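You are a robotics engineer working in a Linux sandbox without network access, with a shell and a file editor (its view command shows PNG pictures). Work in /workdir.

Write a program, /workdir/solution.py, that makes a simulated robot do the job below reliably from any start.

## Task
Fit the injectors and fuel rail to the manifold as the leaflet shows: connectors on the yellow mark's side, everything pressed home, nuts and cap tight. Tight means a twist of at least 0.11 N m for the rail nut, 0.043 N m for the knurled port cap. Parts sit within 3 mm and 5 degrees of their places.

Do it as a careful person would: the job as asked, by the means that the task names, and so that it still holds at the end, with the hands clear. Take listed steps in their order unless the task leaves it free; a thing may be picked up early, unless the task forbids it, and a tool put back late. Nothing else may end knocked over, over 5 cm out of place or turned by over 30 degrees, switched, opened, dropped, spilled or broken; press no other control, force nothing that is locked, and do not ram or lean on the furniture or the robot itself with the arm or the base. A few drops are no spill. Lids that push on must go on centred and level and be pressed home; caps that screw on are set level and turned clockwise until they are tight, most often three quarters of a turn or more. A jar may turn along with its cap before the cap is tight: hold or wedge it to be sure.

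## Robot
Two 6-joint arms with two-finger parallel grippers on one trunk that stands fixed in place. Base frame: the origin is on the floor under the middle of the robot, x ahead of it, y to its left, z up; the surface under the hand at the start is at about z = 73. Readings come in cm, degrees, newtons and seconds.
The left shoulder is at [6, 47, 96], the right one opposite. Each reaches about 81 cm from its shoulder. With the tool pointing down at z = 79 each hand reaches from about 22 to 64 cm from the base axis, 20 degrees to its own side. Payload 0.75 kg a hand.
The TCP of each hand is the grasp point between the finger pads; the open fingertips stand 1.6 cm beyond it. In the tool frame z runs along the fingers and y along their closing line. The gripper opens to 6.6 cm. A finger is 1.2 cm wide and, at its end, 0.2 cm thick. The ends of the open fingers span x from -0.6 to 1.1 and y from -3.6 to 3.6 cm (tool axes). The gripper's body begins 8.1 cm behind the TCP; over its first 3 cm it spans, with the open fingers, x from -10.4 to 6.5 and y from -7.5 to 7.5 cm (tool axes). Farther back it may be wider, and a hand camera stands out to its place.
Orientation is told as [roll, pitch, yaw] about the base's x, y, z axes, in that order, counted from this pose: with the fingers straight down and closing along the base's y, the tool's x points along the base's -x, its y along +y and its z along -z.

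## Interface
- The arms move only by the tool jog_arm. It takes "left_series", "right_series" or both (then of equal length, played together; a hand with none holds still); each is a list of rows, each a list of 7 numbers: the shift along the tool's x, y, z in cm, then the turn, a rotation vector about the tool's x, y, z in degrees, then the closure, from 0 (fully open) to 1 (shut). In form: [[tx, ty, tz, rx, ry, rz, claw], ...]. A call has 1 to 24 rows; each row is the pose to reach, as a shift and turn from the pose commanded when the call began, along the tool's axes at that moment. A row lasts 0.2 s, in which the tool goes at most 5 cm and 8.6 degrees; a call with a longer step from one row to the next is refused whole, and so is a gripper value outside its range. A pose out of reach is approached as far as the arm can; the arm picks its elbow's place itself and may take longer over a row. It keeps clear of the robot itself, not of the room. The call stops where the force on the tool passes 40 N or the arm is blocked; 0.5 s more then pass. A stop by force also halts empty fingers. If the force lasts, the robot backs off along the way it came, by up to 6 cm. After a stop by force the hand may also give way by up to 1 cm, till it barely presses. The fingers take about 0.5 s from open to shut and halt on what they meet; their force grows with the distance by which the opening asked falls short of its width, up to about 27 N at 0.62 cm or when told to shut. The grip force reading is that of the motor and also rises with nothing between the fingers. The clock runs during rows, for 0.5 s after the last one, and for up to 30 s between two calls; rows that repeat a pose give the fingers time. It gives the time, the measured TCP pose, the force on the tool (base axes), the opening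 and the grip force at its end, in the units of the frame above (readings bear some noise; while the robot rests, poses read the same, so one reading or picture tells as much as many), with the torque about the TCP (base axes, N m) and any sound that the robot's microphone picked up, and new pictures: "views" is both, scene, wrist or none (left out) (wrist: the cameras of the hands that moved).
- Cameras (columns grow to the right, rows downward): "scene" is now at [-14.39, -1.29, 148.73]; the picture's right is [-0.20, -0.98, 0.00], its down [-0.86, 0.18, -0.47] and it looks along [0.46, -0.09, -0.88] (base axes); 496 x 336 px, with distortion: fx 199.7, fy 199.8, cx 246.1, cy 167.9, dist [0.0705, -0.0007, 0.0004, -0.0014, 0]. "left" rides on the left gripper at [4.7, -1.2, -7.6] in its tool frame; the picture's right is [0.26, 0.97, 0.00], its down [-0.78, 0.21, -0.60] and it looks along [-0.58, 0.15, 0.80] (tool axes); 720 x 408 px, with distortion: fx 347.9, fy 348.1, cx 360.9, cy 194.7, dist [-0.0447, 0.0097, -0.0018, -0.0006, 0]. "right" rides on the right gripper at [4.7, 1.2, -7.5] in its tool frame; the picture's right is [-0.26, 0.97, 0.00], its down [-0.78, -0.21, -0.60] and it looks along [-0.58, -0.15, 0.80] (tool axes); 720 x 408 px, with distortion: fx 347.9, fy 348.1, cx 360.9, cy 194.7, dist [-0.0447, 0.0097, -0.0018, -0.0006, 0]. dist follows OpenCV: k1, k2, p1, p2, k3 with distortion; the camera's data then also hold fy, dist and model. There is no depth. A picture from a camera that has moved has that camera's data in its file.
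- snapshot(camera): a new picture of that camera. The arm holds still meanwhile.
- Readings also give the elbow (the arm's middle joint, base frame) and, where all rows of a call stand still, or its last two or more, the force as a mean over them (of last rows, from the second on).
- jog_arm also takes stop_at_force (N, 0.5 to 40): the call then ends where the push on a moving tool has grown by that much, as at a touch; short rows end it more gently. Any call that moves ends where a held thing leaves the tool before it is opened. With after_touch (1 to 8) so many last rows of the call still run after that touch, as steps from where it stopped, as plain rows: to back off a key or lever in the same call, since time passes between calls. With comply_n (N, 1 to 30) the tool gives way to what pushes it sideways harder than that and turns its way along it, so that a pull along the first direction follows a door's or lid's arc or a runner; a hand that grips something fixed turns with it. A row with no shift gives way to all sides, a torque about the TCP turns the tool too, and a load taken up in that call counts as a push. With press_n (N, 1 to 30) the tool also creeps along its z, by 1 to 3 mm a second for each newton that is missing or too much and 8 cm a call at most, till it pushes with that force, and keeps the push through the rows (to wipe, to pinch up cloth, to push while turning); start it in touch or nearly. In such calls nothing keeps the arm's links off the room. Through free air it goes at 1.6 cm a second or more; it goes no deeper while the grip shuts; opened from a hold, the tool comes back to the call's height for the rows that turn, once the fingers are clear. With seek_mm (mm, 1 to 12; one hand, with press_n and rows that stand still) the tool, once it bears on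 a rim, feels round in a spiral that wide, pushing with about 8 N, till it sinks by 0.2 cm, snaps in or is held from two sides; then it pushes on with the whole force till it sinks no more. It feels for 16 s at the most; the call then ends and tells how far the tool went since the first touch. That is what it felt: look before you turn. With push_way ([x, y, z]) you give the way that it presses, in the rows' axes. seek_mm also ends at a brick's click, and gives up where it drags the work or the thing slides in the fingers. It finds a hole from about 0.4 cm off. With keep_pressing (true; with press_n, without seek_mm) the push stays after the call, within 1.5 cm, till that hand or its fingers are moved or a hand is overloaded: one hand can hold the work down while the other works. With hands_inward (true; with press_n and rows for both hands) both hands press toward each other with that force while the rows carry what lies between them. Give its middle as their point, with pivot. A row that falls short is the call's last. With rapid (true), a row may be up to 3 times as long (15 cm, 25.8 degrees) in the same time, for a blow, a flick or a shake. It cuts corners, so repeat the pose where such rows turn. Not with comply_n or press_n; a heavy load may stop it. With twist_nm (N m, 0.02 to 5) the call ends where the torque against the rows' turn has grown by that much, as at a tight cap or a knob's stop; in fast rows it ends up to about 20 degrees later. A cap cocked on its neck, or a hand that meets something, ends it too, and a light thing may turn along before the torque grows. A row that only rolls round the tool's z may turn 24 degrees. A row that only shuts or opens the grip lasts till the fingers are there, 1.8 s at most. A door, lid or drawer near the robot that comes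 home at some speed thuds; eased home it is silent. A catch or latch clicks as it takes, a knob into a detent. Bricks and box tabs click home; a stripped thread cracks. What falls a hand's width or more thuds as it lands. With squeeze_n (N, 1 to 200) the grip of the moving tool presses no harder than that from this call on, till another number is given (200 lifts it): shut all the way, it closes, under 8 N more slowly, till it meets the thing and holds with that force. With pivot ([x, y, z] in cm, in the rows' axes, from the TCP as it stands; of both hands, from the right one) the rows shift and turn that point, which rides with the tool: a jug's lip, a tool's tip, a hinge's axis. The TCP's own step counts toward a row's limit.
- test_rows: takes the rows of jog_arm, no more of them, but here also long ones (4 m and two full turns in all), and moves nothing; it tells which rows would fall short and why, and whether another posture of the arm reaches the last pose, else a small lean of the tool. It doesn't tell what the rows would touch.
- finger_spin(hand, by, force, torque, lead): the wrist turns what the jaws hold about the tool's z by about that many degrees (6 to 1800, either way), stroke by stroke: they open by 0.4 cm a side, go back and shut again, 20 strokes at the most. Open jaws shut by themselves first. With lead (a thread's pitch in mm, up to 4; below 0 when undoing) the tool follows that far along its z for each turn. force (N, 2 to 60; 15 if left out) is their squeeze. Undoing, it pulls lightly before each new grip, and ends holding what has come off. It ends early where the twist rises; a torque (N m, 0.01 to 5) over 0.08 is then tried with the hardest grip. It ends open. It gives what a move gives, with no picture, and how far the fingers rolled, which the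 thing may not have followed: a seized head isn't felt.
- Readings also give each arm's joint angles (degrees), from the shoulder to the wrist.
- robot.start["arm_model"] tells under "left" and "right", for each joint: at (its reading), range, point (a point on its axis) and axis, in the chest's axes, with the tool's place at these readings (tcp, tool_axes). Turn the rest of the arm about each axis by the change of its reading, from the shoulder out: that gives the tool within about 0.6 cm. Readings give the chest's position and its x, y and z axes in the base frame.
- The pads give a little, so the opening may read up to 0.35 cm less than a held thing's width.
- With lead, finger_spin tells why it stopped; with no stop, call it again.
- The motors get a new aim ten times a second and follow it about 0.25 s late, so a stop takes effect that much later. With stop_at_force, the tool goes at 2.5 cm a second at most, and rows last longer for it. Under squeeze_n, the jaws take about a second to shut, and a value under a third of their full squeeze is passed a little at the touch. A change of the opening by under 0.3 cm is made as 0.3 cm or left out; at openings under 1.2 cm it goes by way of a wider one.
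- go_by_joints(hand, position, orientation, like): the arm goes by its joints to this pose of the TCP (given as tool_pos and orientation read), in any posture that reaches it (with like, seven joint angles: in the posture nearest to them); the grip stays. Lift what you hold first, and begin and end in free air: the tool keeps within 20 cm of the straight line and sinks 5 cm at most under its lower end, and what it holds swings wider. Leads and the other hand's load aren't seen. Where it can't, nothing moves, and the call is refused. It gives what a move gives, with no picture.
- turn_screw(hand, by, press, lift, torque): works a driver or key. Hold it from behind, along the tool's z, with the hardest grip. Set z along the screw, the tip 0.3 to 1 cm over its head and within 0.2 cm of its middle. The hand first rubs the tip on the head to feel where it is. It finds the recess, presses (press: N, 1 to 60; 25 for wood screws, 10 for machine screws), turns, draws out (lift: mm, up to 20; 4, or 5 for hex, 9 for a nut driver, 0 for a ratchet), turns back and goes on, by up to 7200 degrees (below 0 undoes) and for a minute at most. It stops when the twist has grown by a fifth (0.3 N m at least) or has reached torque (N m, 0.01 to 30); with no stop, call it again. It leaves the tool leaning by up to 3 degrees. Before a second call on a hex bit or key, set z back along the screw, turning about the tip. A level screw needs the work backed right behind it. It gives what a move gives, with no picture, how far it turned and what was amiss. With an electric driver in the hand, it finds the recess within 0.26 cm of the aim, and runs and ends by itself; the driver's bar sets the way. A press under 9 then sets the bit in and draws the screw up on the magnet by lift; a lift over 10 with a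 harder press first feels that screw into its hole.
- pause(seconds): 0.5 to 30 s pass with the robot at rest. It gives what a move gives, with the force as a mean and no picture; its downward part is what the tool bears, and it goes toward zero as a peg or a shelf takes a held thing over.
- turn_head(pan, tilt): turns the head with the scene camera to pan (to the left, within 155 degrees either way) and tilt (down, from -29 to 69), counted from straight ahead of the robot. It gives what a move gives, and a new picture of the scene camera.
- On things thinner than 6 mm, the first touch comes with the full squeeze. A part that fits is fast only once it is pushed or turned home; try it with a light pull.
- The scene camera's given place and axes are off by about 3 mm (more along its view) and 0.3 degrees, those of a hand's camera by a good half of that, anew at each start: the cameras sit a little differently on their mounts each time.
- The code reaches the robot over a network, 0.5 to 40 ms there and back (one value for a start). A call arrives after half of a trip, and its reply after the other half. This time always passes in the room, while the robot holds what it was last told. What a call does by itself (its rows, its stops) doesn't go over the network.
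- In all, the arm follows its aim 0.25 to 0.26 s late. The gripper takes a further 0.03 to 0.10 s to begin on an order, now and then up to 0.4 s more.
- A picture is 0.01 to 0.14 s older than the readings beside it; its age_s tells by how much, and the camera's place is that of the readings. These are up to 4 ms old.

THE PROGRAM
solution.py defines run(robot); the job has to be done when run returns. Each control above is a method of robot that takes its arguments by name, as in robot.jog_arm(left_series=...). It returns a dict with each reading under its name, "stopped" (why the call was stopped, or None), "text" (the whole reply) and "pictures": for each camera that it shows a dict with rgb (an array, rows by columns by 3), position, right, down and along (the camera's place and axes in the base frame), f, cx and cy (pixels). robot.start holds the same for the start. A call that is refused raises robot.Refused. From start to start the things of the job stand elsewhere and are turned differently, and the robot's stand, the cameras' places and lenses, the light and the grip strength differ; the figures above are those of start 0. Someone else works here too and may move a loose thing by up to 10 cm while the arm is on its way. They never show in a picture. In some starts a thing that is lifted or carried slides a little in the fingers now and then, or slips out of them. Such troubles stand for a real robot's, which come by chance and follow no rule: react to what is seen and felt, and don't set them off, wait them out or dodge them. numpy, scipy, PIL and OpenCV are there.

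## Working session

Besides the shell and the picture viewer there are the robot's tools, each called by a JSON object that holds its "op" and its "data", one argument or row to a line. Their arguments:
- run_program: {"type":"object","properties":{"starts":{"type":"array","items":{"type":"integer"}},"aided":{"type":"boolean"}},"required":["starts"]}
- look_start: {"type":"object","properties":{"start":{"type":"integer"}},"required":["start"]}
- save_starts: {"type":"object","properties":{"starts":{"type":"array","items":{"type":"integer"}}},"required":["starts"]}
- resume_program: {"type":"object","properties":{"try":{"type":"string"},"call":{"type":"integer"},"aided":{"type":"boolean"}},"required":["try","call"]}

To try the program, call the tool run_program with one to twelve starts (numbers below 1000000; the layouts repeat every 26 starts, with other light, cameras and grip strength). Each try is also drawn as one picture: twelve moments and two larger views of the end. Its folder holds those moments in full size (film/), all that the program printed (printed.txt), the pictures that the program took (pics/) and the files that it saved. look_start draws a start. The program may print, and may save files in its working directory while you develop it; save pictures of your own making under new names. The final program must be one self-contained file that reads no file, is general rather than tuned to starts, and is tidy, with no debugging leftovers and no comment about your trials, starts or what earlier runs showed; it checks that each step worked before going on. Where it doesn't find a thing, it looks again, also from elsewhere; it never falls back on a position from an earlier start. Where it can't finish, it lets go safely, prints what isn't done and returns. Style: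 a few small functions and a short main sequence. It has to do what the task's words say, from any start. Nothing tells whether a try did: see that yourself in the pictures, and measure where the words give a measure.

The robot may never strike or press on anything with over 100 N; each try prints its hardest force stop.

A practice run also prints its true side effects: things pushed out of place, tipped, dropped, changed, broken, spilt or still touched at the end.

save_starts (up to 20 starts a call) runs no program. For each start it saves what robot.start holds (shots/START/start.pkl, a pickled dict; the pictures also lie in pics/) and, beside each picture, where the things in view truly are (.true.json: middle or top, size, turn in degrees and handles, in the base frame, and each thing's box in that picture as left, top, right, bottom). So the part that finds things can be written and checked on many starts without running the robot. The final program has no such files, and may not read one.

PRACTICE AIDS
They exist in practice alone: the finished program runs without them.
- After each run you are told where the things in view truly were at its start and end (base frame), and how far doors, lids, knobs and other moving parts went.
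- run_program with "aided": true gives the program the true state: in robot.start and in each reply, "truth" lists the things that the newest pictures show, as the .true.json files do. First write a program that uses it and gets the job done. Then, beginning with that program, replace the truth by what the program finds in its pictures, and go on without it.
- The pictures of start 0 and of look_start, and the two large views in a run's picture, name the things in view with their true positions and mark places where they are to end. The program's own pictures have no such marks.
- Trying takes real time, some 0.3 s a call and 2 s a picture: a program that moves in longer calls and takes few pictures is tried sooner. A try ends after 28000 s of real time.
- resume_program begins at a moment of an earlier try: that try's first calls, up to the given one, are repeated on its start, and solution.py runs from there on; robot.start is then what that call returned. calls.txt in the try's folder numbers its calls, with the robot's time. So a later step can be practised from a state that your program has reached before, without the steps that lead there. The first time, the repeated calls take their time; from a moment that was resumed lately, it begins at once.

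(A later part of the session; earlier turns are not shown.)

{"op": "run_program", "data": {
  "starts": [200,201,202,203,204,205,206,207,208,209,210,211]
}}

```text
start 200: the program ran to its end; ended at 2678 s after 1679 calls; force stops 0; side effects: none; picture: runs/055_start200/film.png
truly, at the start (base frame, cm): orange injector seal middle [38.9, 15.6, 73.5], turned -135.0 degrees; orange injector seal middle [46.1, 23.9, 73.5], turned -44.0 degrees; orange injector seal middle [44.6, 30.4, 73.5], turned -112.0 degrees; orange injector seal middle [40.8, 3.6, 73.5], turned -154.0 degrees; rail spacer middle [38.4, 8.7, 74.2], turned -156.0 degrees; rail spacer middle [42.5, -20.5, 74.2], turned -100.0 degrees; red fuel rail middle [34.3, -12.4, 75.3], turned -89.0 degrees; tested injector middle [33.9, 33.4, 73.9], turned 158.0 degrees; tested injector middle [31.2, 12.1, 73.9], turned 9.0 degrees; tested injector middle [31.3, 22.9, 73.9], turned 178.0 degrees; tested injector middle [55.9, 18.0, 74.1], turned 82.0 degrees; rail nut middle [59.4, -36.5, 73.5], turned -17.0 degrees; rail nut middle [53.5, -26.5, 73.5], turned 79.0 degrees; pressure regulator middle [46.0, 36.5, 75.1], turned -150.0 degrees; knurled port cap middle [60.2, -4.3, 73.8], turned -179.0 degrees; drilled board middle [53.0, 32.5, 74.2], turned -90.0 degrees
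truly, at the end (base frame, cm): orange injector seal middle [46.5, 11.9, 77.4], turned 44.0 degrees; orange injector seal middle [46.5, 4.0, 77.3], turned -149.0 degrees; rail spacer middle [50.7, 8.0, 83.3], turned 180.0 degrees; red fuel rail middle [48.7, 0.9, 84.2], turned -90.0 degrees; tested injector middle [45.5, -12.0, 79.6], turned -90.0 degrees; tested injector middle [45.5, -4.0, 79.6], turned -91.0 degrees; tested injector middle [45.5, 12.0, 79.6], turned -89.0 degrees; tested injector middle [45.5, 4.0, 79.6], turned -91.0 degrees; rail nut middle [50.7, 8.0, 85.5], turned -81.0 degrees; pressure regulator middle [46.4, -14.3, 87.7], turned 136.0 degrees; knurled port cap middle [46.6, 14.3, 86.3], turned -174.0 degrees; drilled board middle [53.0, 32.5, 74.2], turned -90.0 degrees
All parts are fitted.

start 201: the program ran to its end; ended at 2916 s after 1794 calls; force stops 0; side effects: none; picture: runs/055_start201/film.png
truly, at the start (base frame, cm): orange injector seal middle [64.5, 29.3, 73.5], turned -123.0 degrees; orange injector seal middle [30.1, 12.7, 73.5], turned 171.0 degrees; orange injector seal middle [41.1, -0.6, 73.5], turned 76.0 degrees; orange injector seal middle [36.5, 34.2, 73.5], turned 65.0 degrees; rail spacer middle [30.1, -34.7, 74.2], turned 170.0 degrees; rail spacer middle [47.0, -36.4, 74.2], turned -56.0 degrees; red fuel rail middle [33.0, -14.9, 75.3], turned -97.0 degrees; tested injector middle [68.9, 20.2, 73.9], turned -163.0 degrees; tested injector middle [39.8, 19.8, 73.9], turned -3.0 degrees; tested injector middle [60.6, 14.2, 73.9], turned -44.0 degrees; tested injector middle [44.5, 28.3, 73.9], turned 88.0 degrees; rail nut middle [57.1, -32.8, 73.5], turned -37.0 degrees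; rail nut middle [61.3, -15.7, 73.5], turned 19.0 degrees; pressure regulator middle [51.5, 39.1, 75.1], turned -28.0 degrees; knurled port cap middle [41.4, -25.9, 73.8], turned 22.0 degrees; drilled board middle [53.0, 22.5, 74.2], turned -90.0 degrees
truly, at the end (base frame, cm): orange injector seal middle [46.5, 2.0, 77.4], turned 71.0 degrees; red fuel rail middle [48.6, -9.1, 84.2], turned -90.0 degrees; tested injector middle [45.5, -14.0, 79.6], turned -91.0 degrees; tested injector middle [45.5, -22.0, 79.6], turned -90.0 degrees; tested injector middle [45.5, 2.0, 79.6], turned -91.0 degrees; rail nut middle [50.7, -2.0, 85.5], turned -6.0 degrees; pressure regulator middle [46.4, -24.3, 87.7], turned 173.0 degrees; knurled port cap middle [46.5, 4.3, 86.3], turned -148.0 degrees
Trouble: the injector is no longer where it was
Trouble: the nut got away from the fingertip
All parts are fitted.

start 202: the program ran to its end; ended at 2402 s after 1493 calls; force stops 0; side effects: none; picture: runs/055_start202/film.png
truly, at the start (base frame, cm): orange injector seal middle [32.7, 8.1, 73.5], turned -135.0 degrees; orange injector seal middle [34.2, 12.7, 73.5], turned -101.0 degrees; orange injector seal middle [38.8, 25.3, 73.5], turned -170.0 degrees; rail spacer middle [49.7, -33.5, 74.2], turned 107.0 degrees; rail spacer middle [35.6, -7.8, 74.2], turned 26.0 degrees; red fuel rail middle [26.9, -21.0, 75.3], turned -95.0 degrees; tested injector middle [59.3, 11.7, 73.9], turned -153.0 degrees; tested injector middle [54.5, 21.7, 73.9], turned 70.0 degrees; tested injector middle [55.5, -20.5, 73.9], turned 148.0 degrees; tested injector middle [55.5, 2.6, 73.9], turned -12.0 degrees; rail nut middle [41.8, -41.4, 73.5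], turned -77.0 degrees; rail nut middle [41.6, -47.7, 73.5], turned -113.0 degrees; pressure regulator middle [30.3, 30.4, 75.1], turned 4.0 degrees; drilled board middle [48.0, 17.5, 74.2], turned -90.0 degrees; leaflet middle [74.8, -18.3, 86.3], turned -101.0 degrees
truly, at the end (base frame, cm): orange injector seal middle [41.5, -3.0, 77.4], turned -59.0 degrees; orange injector seal middle [41.5, -27.0, 77.3], turned 31.0 degrees; orange injector seal middle [41.5, -19.1, 77.4], turned -179.0 degrees; rail spacer middle [45.7, -23.0, 83.3], turned -19.0 degrees; red fuel rail middle [43.6, -14.1, 84.2], turned -90.0 degrees; tested injector middle [40.5, -19.0, 79.6], turned -91.0 degrees; tested injector middle [40.5, -27.0, 79.6], turned -90.0 degrees; tested injector middle [40.5, -11.0, 79.6], turned -89.0 degrees; tested injector middle [40.5, -3.0, 79.6], turned -90.0 degrees; rail nut middle [45.7, -23.0, 85.5], turned -78.0 degrees; pressure regulator middle [41.5, -29.3, 87.7], turned 149.0 degrees
All parts are fitted.

start 203: the program ran to its end; ended at 2658 s after 1661 calls; force stops 0; side effects: none; picture: runs/055_start203/film.png
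truly, at the start (base frame, cm): orange injector seal middle [43.7, 27.1, 73.5], turned 104.0 degrees; orange injector seal middle [63.6, 24.7, 73.5], turned 154.0 degrees; orange injector seal middle [59.4, 16.9, 73.5], turned 107.0 degrees; orange injector seal middle [45.9, 21.9, 73.5], turned -152.0 degrees; rail spacer middle [64.0, -16.5, 74.2], turned -43.0 degrees; rail spacer middle [35.6, -16.3, 74.2], turned -108.0 degrees; red fuel rail middle [35.5, 3.9, 75.3], turned 84.0 degrees; tested injector middle [39.4, 34.2, 73.9], turned -38.0 degrees; tested injector middle [65.0, 31.3, 73.9], turned -103.0 degrees; tested injector middle [61.2, 40.1, 73.9], turned -144.0 degrees; tested injector middle [47.3, 9.0, 73.9], turned 101.0 degrees; rail nut middle [70.4, -29.4, 73.5], turned -37.0 degrees; rail nut middle [44.0, -36.8, 73.5], turned 103.0 degrees; pressure regulator middle [59.4, 11.0, 75.1], turned 81.0 degrees; knurled port cap middle [47.7, -30.5, 73.8], turned 174.0 degrees; drilled board middle [53.0, 22.5, 74.2], turned -90.0 degrees
truly, at the end (base frame, cm): orange injector seal middle [46.5, 2.0, 77.4], turned 43.0 degrees; red fuel rail middle [48.6, -9.1, 84.2], turned -90.0 degrees; tested injector middle [45.5, -6.0, 79.6], turned -90.0 degrees; tested injector middle [45.5, -14.0, 79.6], turned -89.0 degrees; tested injector middle [45.5, -22.0, 79.6], turned -90.0 degrees; tested injector middle [45.5, 2.0, 79.6], turned -91.0 degrees; rail nut middle [50.7, -2.0, 85.5], turned 64.0 degrees; pressure regulator middle [46.5, -24.3, 87.7], turned 177.0 degrees; knurled port cap middle [46.5, 4.3, 86.3], turned -53.0 degrees
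All parts are fitted.

start 204: the program ran to its end; ended at 2395 s after 1463 calls; force stops 1, the hardest at 40 N; side effects: none; picture: runs/055_start204/film.png
truly, at the start (base frame, cm): orange injector seal middle [33.5, 18.5, 73.5], turned -29.0 degrees; orange injector seal middle [63.7, 31.0, 73.5], turned 113.0 degrees; orange injector seal middle [36.7, 24.0, 73.5], turned -154.0 degrees; orange injector seal middle [63.0, 18.0, 73.5], turned -165.0 degrees; rail spacer middle [30.9, -27.3, 74.2], turned -131.0 degrees; rail spacer middle [41.6, -30.3, 74.2], turned 55.0 degrees; red fuel rail middle [29.5, -4.1, 75.3], turned -89.0 degrees; tested injector middle [52.2, 30.0, 77.1], turned -119.0 degrees; tested injector middle [58.5, 43.4, 73.9], turned 40.0 degrees; tested injector middle [35.5, 3.3, 73.9], turned -38.0 degrees; tested injector middle [29.1, 34.3, 73.9], turned 111.0 degrees; rail nut middle [52.3, -28.1, 73.5], turned -103.0 degrees; rail nut middle [53.0, -24.4, 73.5], turned -97.0 degrees; pressure regulator middle [43.5, 14.8, 75.1], turned -172.0 degrees; knurled port cap middle [58.6, -18.0, 73.8], turned -172.0 degrees; drilled board middle [49.6, 28.2, 74.2], turned -92.0 degrees
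truly, at the end (base frame, cm): orange injector seal middle [41.5, -1.0, 77.3], turned 126.0 degrees; orange injector seal middle [41.5, 6.9, 77.3], turned -43.0 degrees; rail spacer middle [45.7, 3.0, 83.3], turned -139.0 degrees; red fuel rail middle [43.6, -4.1, 84.2], turned -90.0 degrees; tested injector middle [40.5, 7.0, 79.6], turned -90.0 degrees; tested injector middle [40.5, -17.0, 79.6], turned -90.0 degrees; tested injector middle [40.5, -1.0, 79.6], turned -91.0 degrees; tested injector middle [40.5, -9.0, 79.6], turned -90.0 degrees; rail nut middle [45.7, 3.0, 85.5], turned -66.0 degrees; pressure regulator middle [41.4, -19.3, 87.7], turned 121.0 degrees; knurled port cap middle [41.5, 9.3, 86.3], turned 102.0 degrees
All parts are fitted.

start 205: the program ran to its end; ended at 2432 s after 1481 calls; force stops 0; side effects: none; picture: runs/055_start205/film.png
truly, at the start (base frame, cm): orange injector seal middle [42.4, 33.8, 73.5], turned -174.0 degrees; orange injector seal middle [71.8, 35.6, 73.5], turned -56.0 degrees; orange injector seal middle [74.5, 28.6, 73.5], turned 56.0 degrees; orange injector seal middle [32.1, 26.1, 73.5], turned 115.0 degrees; rail spacer middle [29.6, 6.4, 74.2], turned 47.0 degrees; rail spacer middle [41.6, -28.4, 74.2], turned 97.0 degrees; red fuel rail middle [40.4, 3.3, 75.3], turned -96.0 degrees; tested injector middle [47.5, 34.9, 73.9], turned -15.0 degrees; tested injector middle [34.7, 43.3, 73.9], turned 0.0 degrees; tested injector middle [47.5, 28.8, 73.9], turned 171.0 degrees; tested injector middle [53.2, 52.1, 73.9], turned -129.0 degrees; rail nut middle [31.8, -22.1, 73.5], turned 0.0 degrees; rail nut middle [39.2, -24.1, 73.5], turned -65.0 degrees; pressure regulator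 middle [38.6, 30.4, 75.1], turned -131.0 degrees; knurled port cap middle [61.9, -28.7, 73.8], turned -54.0 degrees; drilled board middle [53.0, 32.5, 74.2], turned -90.0 degrees
truly, at the end (base frame, cm): orange injector seal middle [46.5, 4.0, 77.3], turned -31.0 degrees; orange injector seal middle [46.5, 12.0, 77.4], turned -8.0 degrees; rail spacer middle [50.7, 8.0, 83.3], turned 172.0 degrees; red fuel rail middle [48.6, 0.9, 84.2], turned -90.0 degrees; tested injector middle [45.5, 4.0, 79.6], turned -91.0 degrees; tested injector middle [45.5, -12.0, 79.6], turned -90.0 degrees; tested injector middle [45.5, -4.0, 79.6], turned -90.0 degrees; tested injector middle [45.5, 12.0, 79.6], turned -91.0 degrees; rail nut middle [50.7, 8.0, 85.5], turned -84.0 degrees; pressure regulator middle [46.4, -14.3, 87.7], turned 53.0 degrees; knurled port cap middle [46.5, 14.3, 86.3], turned 8.0 degrees; drilled board middle [53.0, 32.5, 74.2], turned -90.0 degrees
All parts are fitted.

start 206: the program ran to its end; ended at 2479 s after 1597 calls; force stops 0; side effects: none; picture: runs/055_start206/film.png
truly, at the start (base frame, cm): orange injector seal middle [54.6, 24.1, 73.5], turned 166.0 degrees; orange injector seal middle [57.5, -19.2, 73.5], turned 97.0 degrees; orange injector seal middle [25.3, -28.0, 73.5], turned 135.0 degrees; orange injector seal middle [42.7, -5.1, 73.5], turned 79.0 degrees; rail spacer middle [30.4, -48.1, 74.2], turned -50.0 degrees; rail spacer middle [43.1, -45.1, 74.2], turned -78.0 degrees; red fuel rail middle [38.1, -24.9, 75.3], turned -95.0 degrees; tested injector middle [36.9, 6.1, 73.9], turned -22.0 degrees; tested injector middle [37.6, 18.3, 73.9], turned -35.0 degrees; tested injector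 middle [29.2, 16.8, 73.9], turned -27.0 degrees; tested injector middle [61.8, -4.8, 73.9], turned 29.0 degrees; rail nut middle [37.1, -47.1, 73.5], turned -46.0 degrees; rail nut middle [56.7, -25.9, 73.5], turned -158.0 degrees; pressure regulator middle [38.5, -3.4, 75.1], turned 101.0 degrees; knurled port cap middle [45.9, -59.2, 73.8], turned -177.0 degrees; drilled board middle [48.0, 7.5, 74.2], turned -90.0 degrees
truly, at the end (base frame, cm): orange injector seal middle [41.4, -21.0, 77.4], turned 118.0 degrees; orange injector seal middle [41.5, -29.0, 77.4], turned 99.0 degrees; orange injector seal middle [41.5, -13.0, 77.4], turned 113.0 degrees; red fuel rail middle [43.6, -24.1, 84.2], turned -90.0 degrees; tested injector middle [40.5, -13.0, 79.6], turned -90.0 degrees; tested injector middle [40.5, -37.0, 79.6], turned -89.0 degrees; tested injector middle [40.5, -29.0, 79.6], turned -89.0 degrees; tested injector middle [40.5, -21.0, 79.6], turned -90.0 degrees; pressure regulator middle [41.4, -39.3, 87.7], turned 150.0 degrees; knurled port cap middle [41.4, -10.7, 86.3], turned 36.0 degrees
Trouble: the injector slipped from the fingers
All parts are fitted.

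start 207: the program ran to its end; ended at 2930 s after 1757 calls; force stops 0; side effects: none; picture: runs/055_start207/film.png
truly, at the start (base frame, cm): orange injector seal middle [36.3, 12.3, 73.5], turned -123.0 degrees; orange injector seal middle [51.3, 15.5, 73.5], turned -29.0 degrees; orange injector seal middle [51.3, 35.4, 73.5], turned 90.0 degrees; orange injector seal middle [44.7, -8.0, 73.5], turned -129.0 degrees; rail spacer middle [70.6, -29.4, 74.2], turned -72.0 degrees; rail spacer middle [35.8, -20.4, 74.2], turned -43.0 degrees; red fuel rail middle [44.0, -33.1, 75.3], turned -87.0 degrees; tested injector middle [45.5, 16.7, 73.9], turned -29.0 degrees; tested injector middle [65.0, 26.5, 73.9], turned -133.0 degrees; tested injector middle [67.3, 37.3, 73.9], turned 88.0 degrees; tested injector middle [42.9, 35.7, 73.9], turned -45.0 degrees; rail nut middle [66.4, -30.2, 73.5], turned 70.0 degrees; rail nut middle [36.5, -27.6, 73.5], turned 18.0 degrees; pressure regulator middle [43.2, 15.5, 75.1], turned 37.0 degrees; knurled port cap middle [50.8, -36.7, 73.8], turned 19.0 degrees
truly, at the end (base frame, cm): red fuel rail middle [53.6, -9.1, 84.2], turned -90.0 degrees; tested injector middle [50.5, 2.0, 79.6], turned -90.0 degrees; tested injector middle [50.5, -6.0, 79.6], turned -89.0 degrees; tested injector middle [50.5, -22.0, 79.6], turned -89.0 degrees; tested injector middle [50.5, -14.0, 79.6], turned -90.0 degrees; rail nut middle [55.7, -2.0, 85.5], turned 136.0 degrees; pressure regulator middle [51.4, -24.3, 87.7], turned -15.0 degrees; knurled port cap middle [51.5, 4.3, 86.3], turned -11.0 degrees
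Trouble: the nut does not get tight
All parts are fitted.

start 208: the program ran to its end; ended at 2583 s after 1591 calls; force stops 0; side effects: none; picture: runs/055_start208/film.png
truly, at the start (base frame, cm): orange injector seal middle [60.0, 28.0, 73.5], turned 131.0 degrees; orange injector seal middle [43.3, 33.1, 73.5], turned -151.0 degrees; orange injector seal middle [33.9, 38.0, 73.5], turned 87.0 degrees; orange injector seal middle [36.6, 25.7, 73.5], turned 62.0 degrees; rail spacer middle [39.1, 0.3, 74.2], turned 111.0 degrees; rail spacer middle [54.2, -47.1, 74.2], turned -170.0 degrees; red fuel rail middle [31.6, -6.9, 75.3], turned -91.0 degrees; tested injector middle [55.3, 13.2, 74.1], turned 17.0 degrees; tested injector middle [33.8, 16.5, 73.9], turned 26.0 degrees; tested injector middle [67.6, 31.3, 73.9], turned 122.0 degrees; tested injector middle [62.8, 41.2, 73.9], turned -62.0 degrees; rail nut middle [60.4, -26.1, 73.5], turned -149.0 degrees; rail nut middle [49.3, -28.5, 73.5], turned 35.0 degrees; pressure regulator middle [48.0, 16.7, 75.0], turned 168.0 degrees; knurled port cap middle [39.8, -15.3, 73.8], turned 169.0 degrees; drilled board middle [53.0, 27.5, 74.2], turned -90.0 degrees
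truly, at the end (base frame, cm): orange injector seal middle [46.5, 7.0, 77.4], turned 117.0 degrees; orange injector seal middle [46.5, -9.0, 77.4], turned 135.0 degrees; orange injector seal middle [46.5, -17.0, 77.4], turned -70.0 degrees; orange injector seal middle [46.5, -1.0, 77.3], turned -144.0 degrees; rail spacer middle [50.7, 3.0, 83.3], turned 115.0 degrees; red fuel rail middle [48.7, -4.1, 84.2], turned -90.0 degrees; tested injector middle [45.5, -1.0, 79.6], turned -91.0 degrees; tested injector middle [45.5, 7.0, 79.6], turned -89.0 degrees; tested injector middle [45.5, -17.0, 79.6], turned -90.0 degrees; tested injector middle [45.5, -9.0, 79.6], turned -91.0 degrees; rail nut middle [50.7, 3.0, 85.5], turned -125.0 degrees; pressure regulator middle [46.4, -19.3, 87.7], turned -158.0 degrees; knurled port cap middle [46.6, 9.3, 86.3], turned -140.0 degrees
Trouble: the injector slipped from the fingers
All parts are fitted.

start 209: the program ran to its end; ended at 2709 s after 1644 calls; force stops 0; side effects: none; picture: runs/055_start209/film.png
truly, at the start (base frame, cm): orange injector seal middle [37.0, 18.9, 73.5], turned -4.0 degrees; orange injector seal middle [62.6, 33.9, 73.5], turned 52.0 degrees; orange injector seal middle [43.2, 47.0, 73.5], turned 120.0 degrees; rail spacer middle [50.8, -35.3, 74.2], turned -143.0 degrees; rail spacer middle [31.6, -24.3, 74.2], turned 178.0 degrees; red fuel rail middle [35.0, -1.1, 75.3], turned 92.0 degrees; tested injector middle [39.2, 35.0, 73.9], turned -4.0 degrees; tested injector middle [62.7, 8.9, 73.9], turned 54.0 degrees; tested injector middle [68.9, 29.7, 73.9], turned -175.0 degrees; tested injector middle [62.7, 20.3, 73.9], turned 89.0 degrees; pressure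 regulator middle [45.2, 45.5, 75.1], turned 127.0 degrees; knurled port cap middle [45.9, -18.5, 73.8], turned 14.0 degrees; drilled board middle [53.0, 32.5, 74.2], turned -90.0 degrees
truly, at the end (base frame, cm): orange injector seal middle [46.5, 4.0, 77.4], turned 99.0 degrees; orange injector seal middle [46.5, 12.0, 77.3], turned 46.0 degrees; rail spacer middle [50.7, 7.9, 83.3], turned 64.0 degrees; red fuel rail middle [48.6, 0.9, 84.2], turned -90.0 degrees; tested injector middle [45.5, 12.0, 79.6], turned -89.0 degrees; tested injector middle [45.5, 4.0, 79.6], turned -88.0 degrees; rail nut middle [50.7, 8.0, 85.5], turned 153.0 degrees; pressure regulator middle [46.5, -14.3, 87.7], turned 157.0 degrees; knurled port cap middle [46.5, 14.3, 86.3], turned 67.0 degrees; drilled board middle [53.0, 32.5, 74.2], turned -90.0 degrees
All parts are fitted.

start 210: the program ran to its end; ended at 2508 s after 1549 calls; force stops 1, the hardest at 40 N; side effects: none; picture: runs/055_start210/film.png
truly, at the start (base frame, cm): orange injector seal middle [31.0, 11.5, 73.5], turned -48.0 degrees; orange injector seal middle [62.4, 20.4, 73.5], turned -122.0 degrees; orange injector seal middle [72.8, 34.6, 73.5], turned -98.0 degrees; orange injector seal middle [43.1, 20.9, 73.5], turned 72.0 degrees; rail spacer middle [66.7, -27.3, 74.2], turned 27.0 degrees; rail spacer middle [45.1, -35.8, 74.2], turned -26.0 degrees; red fuel rail middle [38.4, -13.0, 75.3], turned -68.0 degrees; tested injector middle [36.2, 18.1, 73.9], turned -110.0 degrees; tested injector middle [43.4, 28.6, 73.9], turned 34.0 degrees; tested injector middle [62.1, 12.7, 73.9], turned 85.0 degrees; tested injector middle [40.5, 42.7, 73.9], turned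 -175.0 degrees; rail nut middle [61.3, -29.3, 73.5], turned 34.0 degrees; rail nut middle [33.4, -38.8, 73.5], turned 131.0 degrees; pressure regulator middle [62.1, -5.2, 75.1], turned -178.0 degrees; knurled port cap middle [38.5, -36.1, 73.8], turned 151.0 degrees; drilled board middle [53.0, 27.5, 74.2], turned -90.0 degrees
truly, at the end (base frame, cm): orange injector seal middle [46.5, -1.0, 77.4], turned -129.0 degrees; orange injector seal middle [46.5, 7.0, 77.3], turned -111.0 degrees; rail spacer middle [50.7, 2.9, 83.3], turned 28.0 degrees; red fuel rail middle [48.6, -4.1, 84.2], turned -90.0 degrees; tested injector middle [45.5, 7.0, 79.6], turned -92.0 degrees; tested injector middle [45.5, -9.0, 79.6], turned -90.0 degrees; tested injector middle [45.5, -1.0, 79.6], turned -90.0 degrees; tested injector middle [45.5, -17.0, 79.6], turned -91.0 degrees; rail nut middle [50.7, 3.0, 85.5], turned 54.0 degrees; pressure regulator middle [46.5, -19.3, 87.7], turned 141.0 degrees; knurled port cap middle [46.5, 9.3, 86.3], turned -61.0 degrees
All parts are fitted.

start 211: the program ran to its end; ended at 2339 s after 1469 calls; force stops 0; side effects: none; picture: runs/055_start211/film.png
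truly, at the start (base frame, cm): orange injector seal middle [31.4, 4.4, 73.5], turned -171.0 degrees; orange injector seal middle [34.4, -4.7, 73.5], turned -1.0 degrees; orange injector seal middle [28.8, 28.5, 73.5], turned -100.0 degrees; orange injector seal middle [28.2, 12.1, 73.5], turned 79.0 degrees; rail spacer middle [33.8, -47.4, 74.2], turned -21.0 degrees; rail spacer middle [51.0, -40.5, 74.2], turned -138.0 degrees; red fuel rail middle [26.7, -15.4, 75.3], turned -95.0 degrees; tested injector middle [42.1, 24.1, 73.9], turned 134.0 degrees; tested injector middle [64.5, 33.3, 73.9], turned -85.0 degrees; tested injector middle [55.7, -13.2, 73.9], turned -7.0 degrees; tested injector middle [53.4, 38.7, 73.9], turned -54.0 degrees; rail nut middle [37.8, -37.7, 73.5], turned 157.0 degrees; rail nut middle [34.7, -12.4, 73.5], turned 120.0 degrees; pressure regulator middle [56.5, -24.5, 75.1], turned 79.0 degrees; drilled board middle [48.0, 17.5, 74.2], turned -90.0 degrees; leaflet middle [71.1, -8.3, 86.3], turned -90.0 degrees
truly, at the end (base frame, cm): orange injector seal middle [41.5, -27.0, 77.3], turned -76.0 degrees; orange injector seal middle [41.5, -19.0, 77.4], turned -31.0 degrees; red fuel rail middle [43.6, -14.1, 84.2], turned -90.0 degrees; tested injector middle [40.5, -11.0, 79.6], turned -89.0 degrees; tested injector middle [40.5, -19.0, 79.6], turned -91.0 degrees; tested injector middle [40.5, -27.0, 79.6], turned -92.0 degrees; pressure regulator middle [41.5, -29.3, 87.7], turned -180.0 degrees
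All parts are fitted.
```

```bash
cd /workdir && cmp solution.py dev/final_055.py && echo same && wc -l solution.py && ls runs | tail -15 && ls runs/055_start207
```

```text
same
2030 solution.py
052_start96
053_start116
054_start116
055_start200
055_start201
055_start202
055_start203
055_start204
055_start205
055_start206
055_start207
055_start208
055_start209
055_start210
055_start211
calls.txt
film
film.png
pics
printed.txt
solution.py
```

View /workdir/runs/055_start207/film.png

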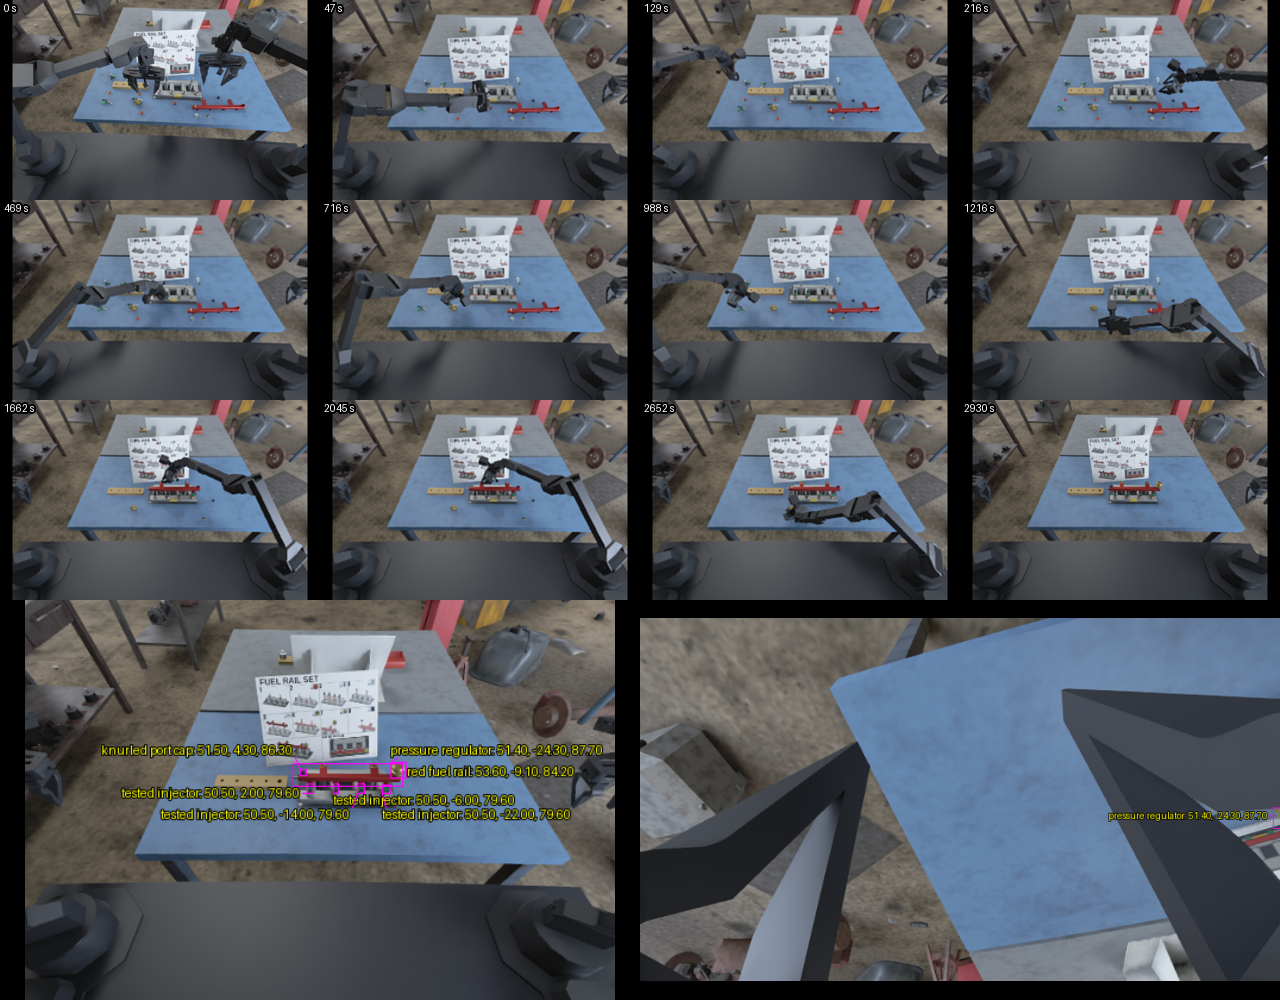

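```bash
cd /workdir && cat runs/055_start207/printed.txt; ls runs/055_start207/film; ls src; wc -l src/*
```

```text
Trouble: the nut does not get tight
All parts are fitted.
00_0s.png
01_47s.png
02_129s.png
03_216s.png
04_469s.png
05_716s.png
06_988s.png
07_1216s.png
08_1662s.png
09_2045s.png
10_2652s.png
11_2930s.png
a_geometry.py
b_shapes.py
c_vision.py
d_kinds.py
e_arm.py
f_bench.py
g_plan.py
h_handle.py
i_steps.py
  106 src/a_geometry.py
  244 src/b_shapes.py
  215 src/c_vision.py
  301 src/d_kinds.py
  360 src/e_arm.py
  157 src/f_bench.py
  190 src/g_plan.py
  386 src/h_handle.py
  109 src/i_steps.py
 2068 total
```

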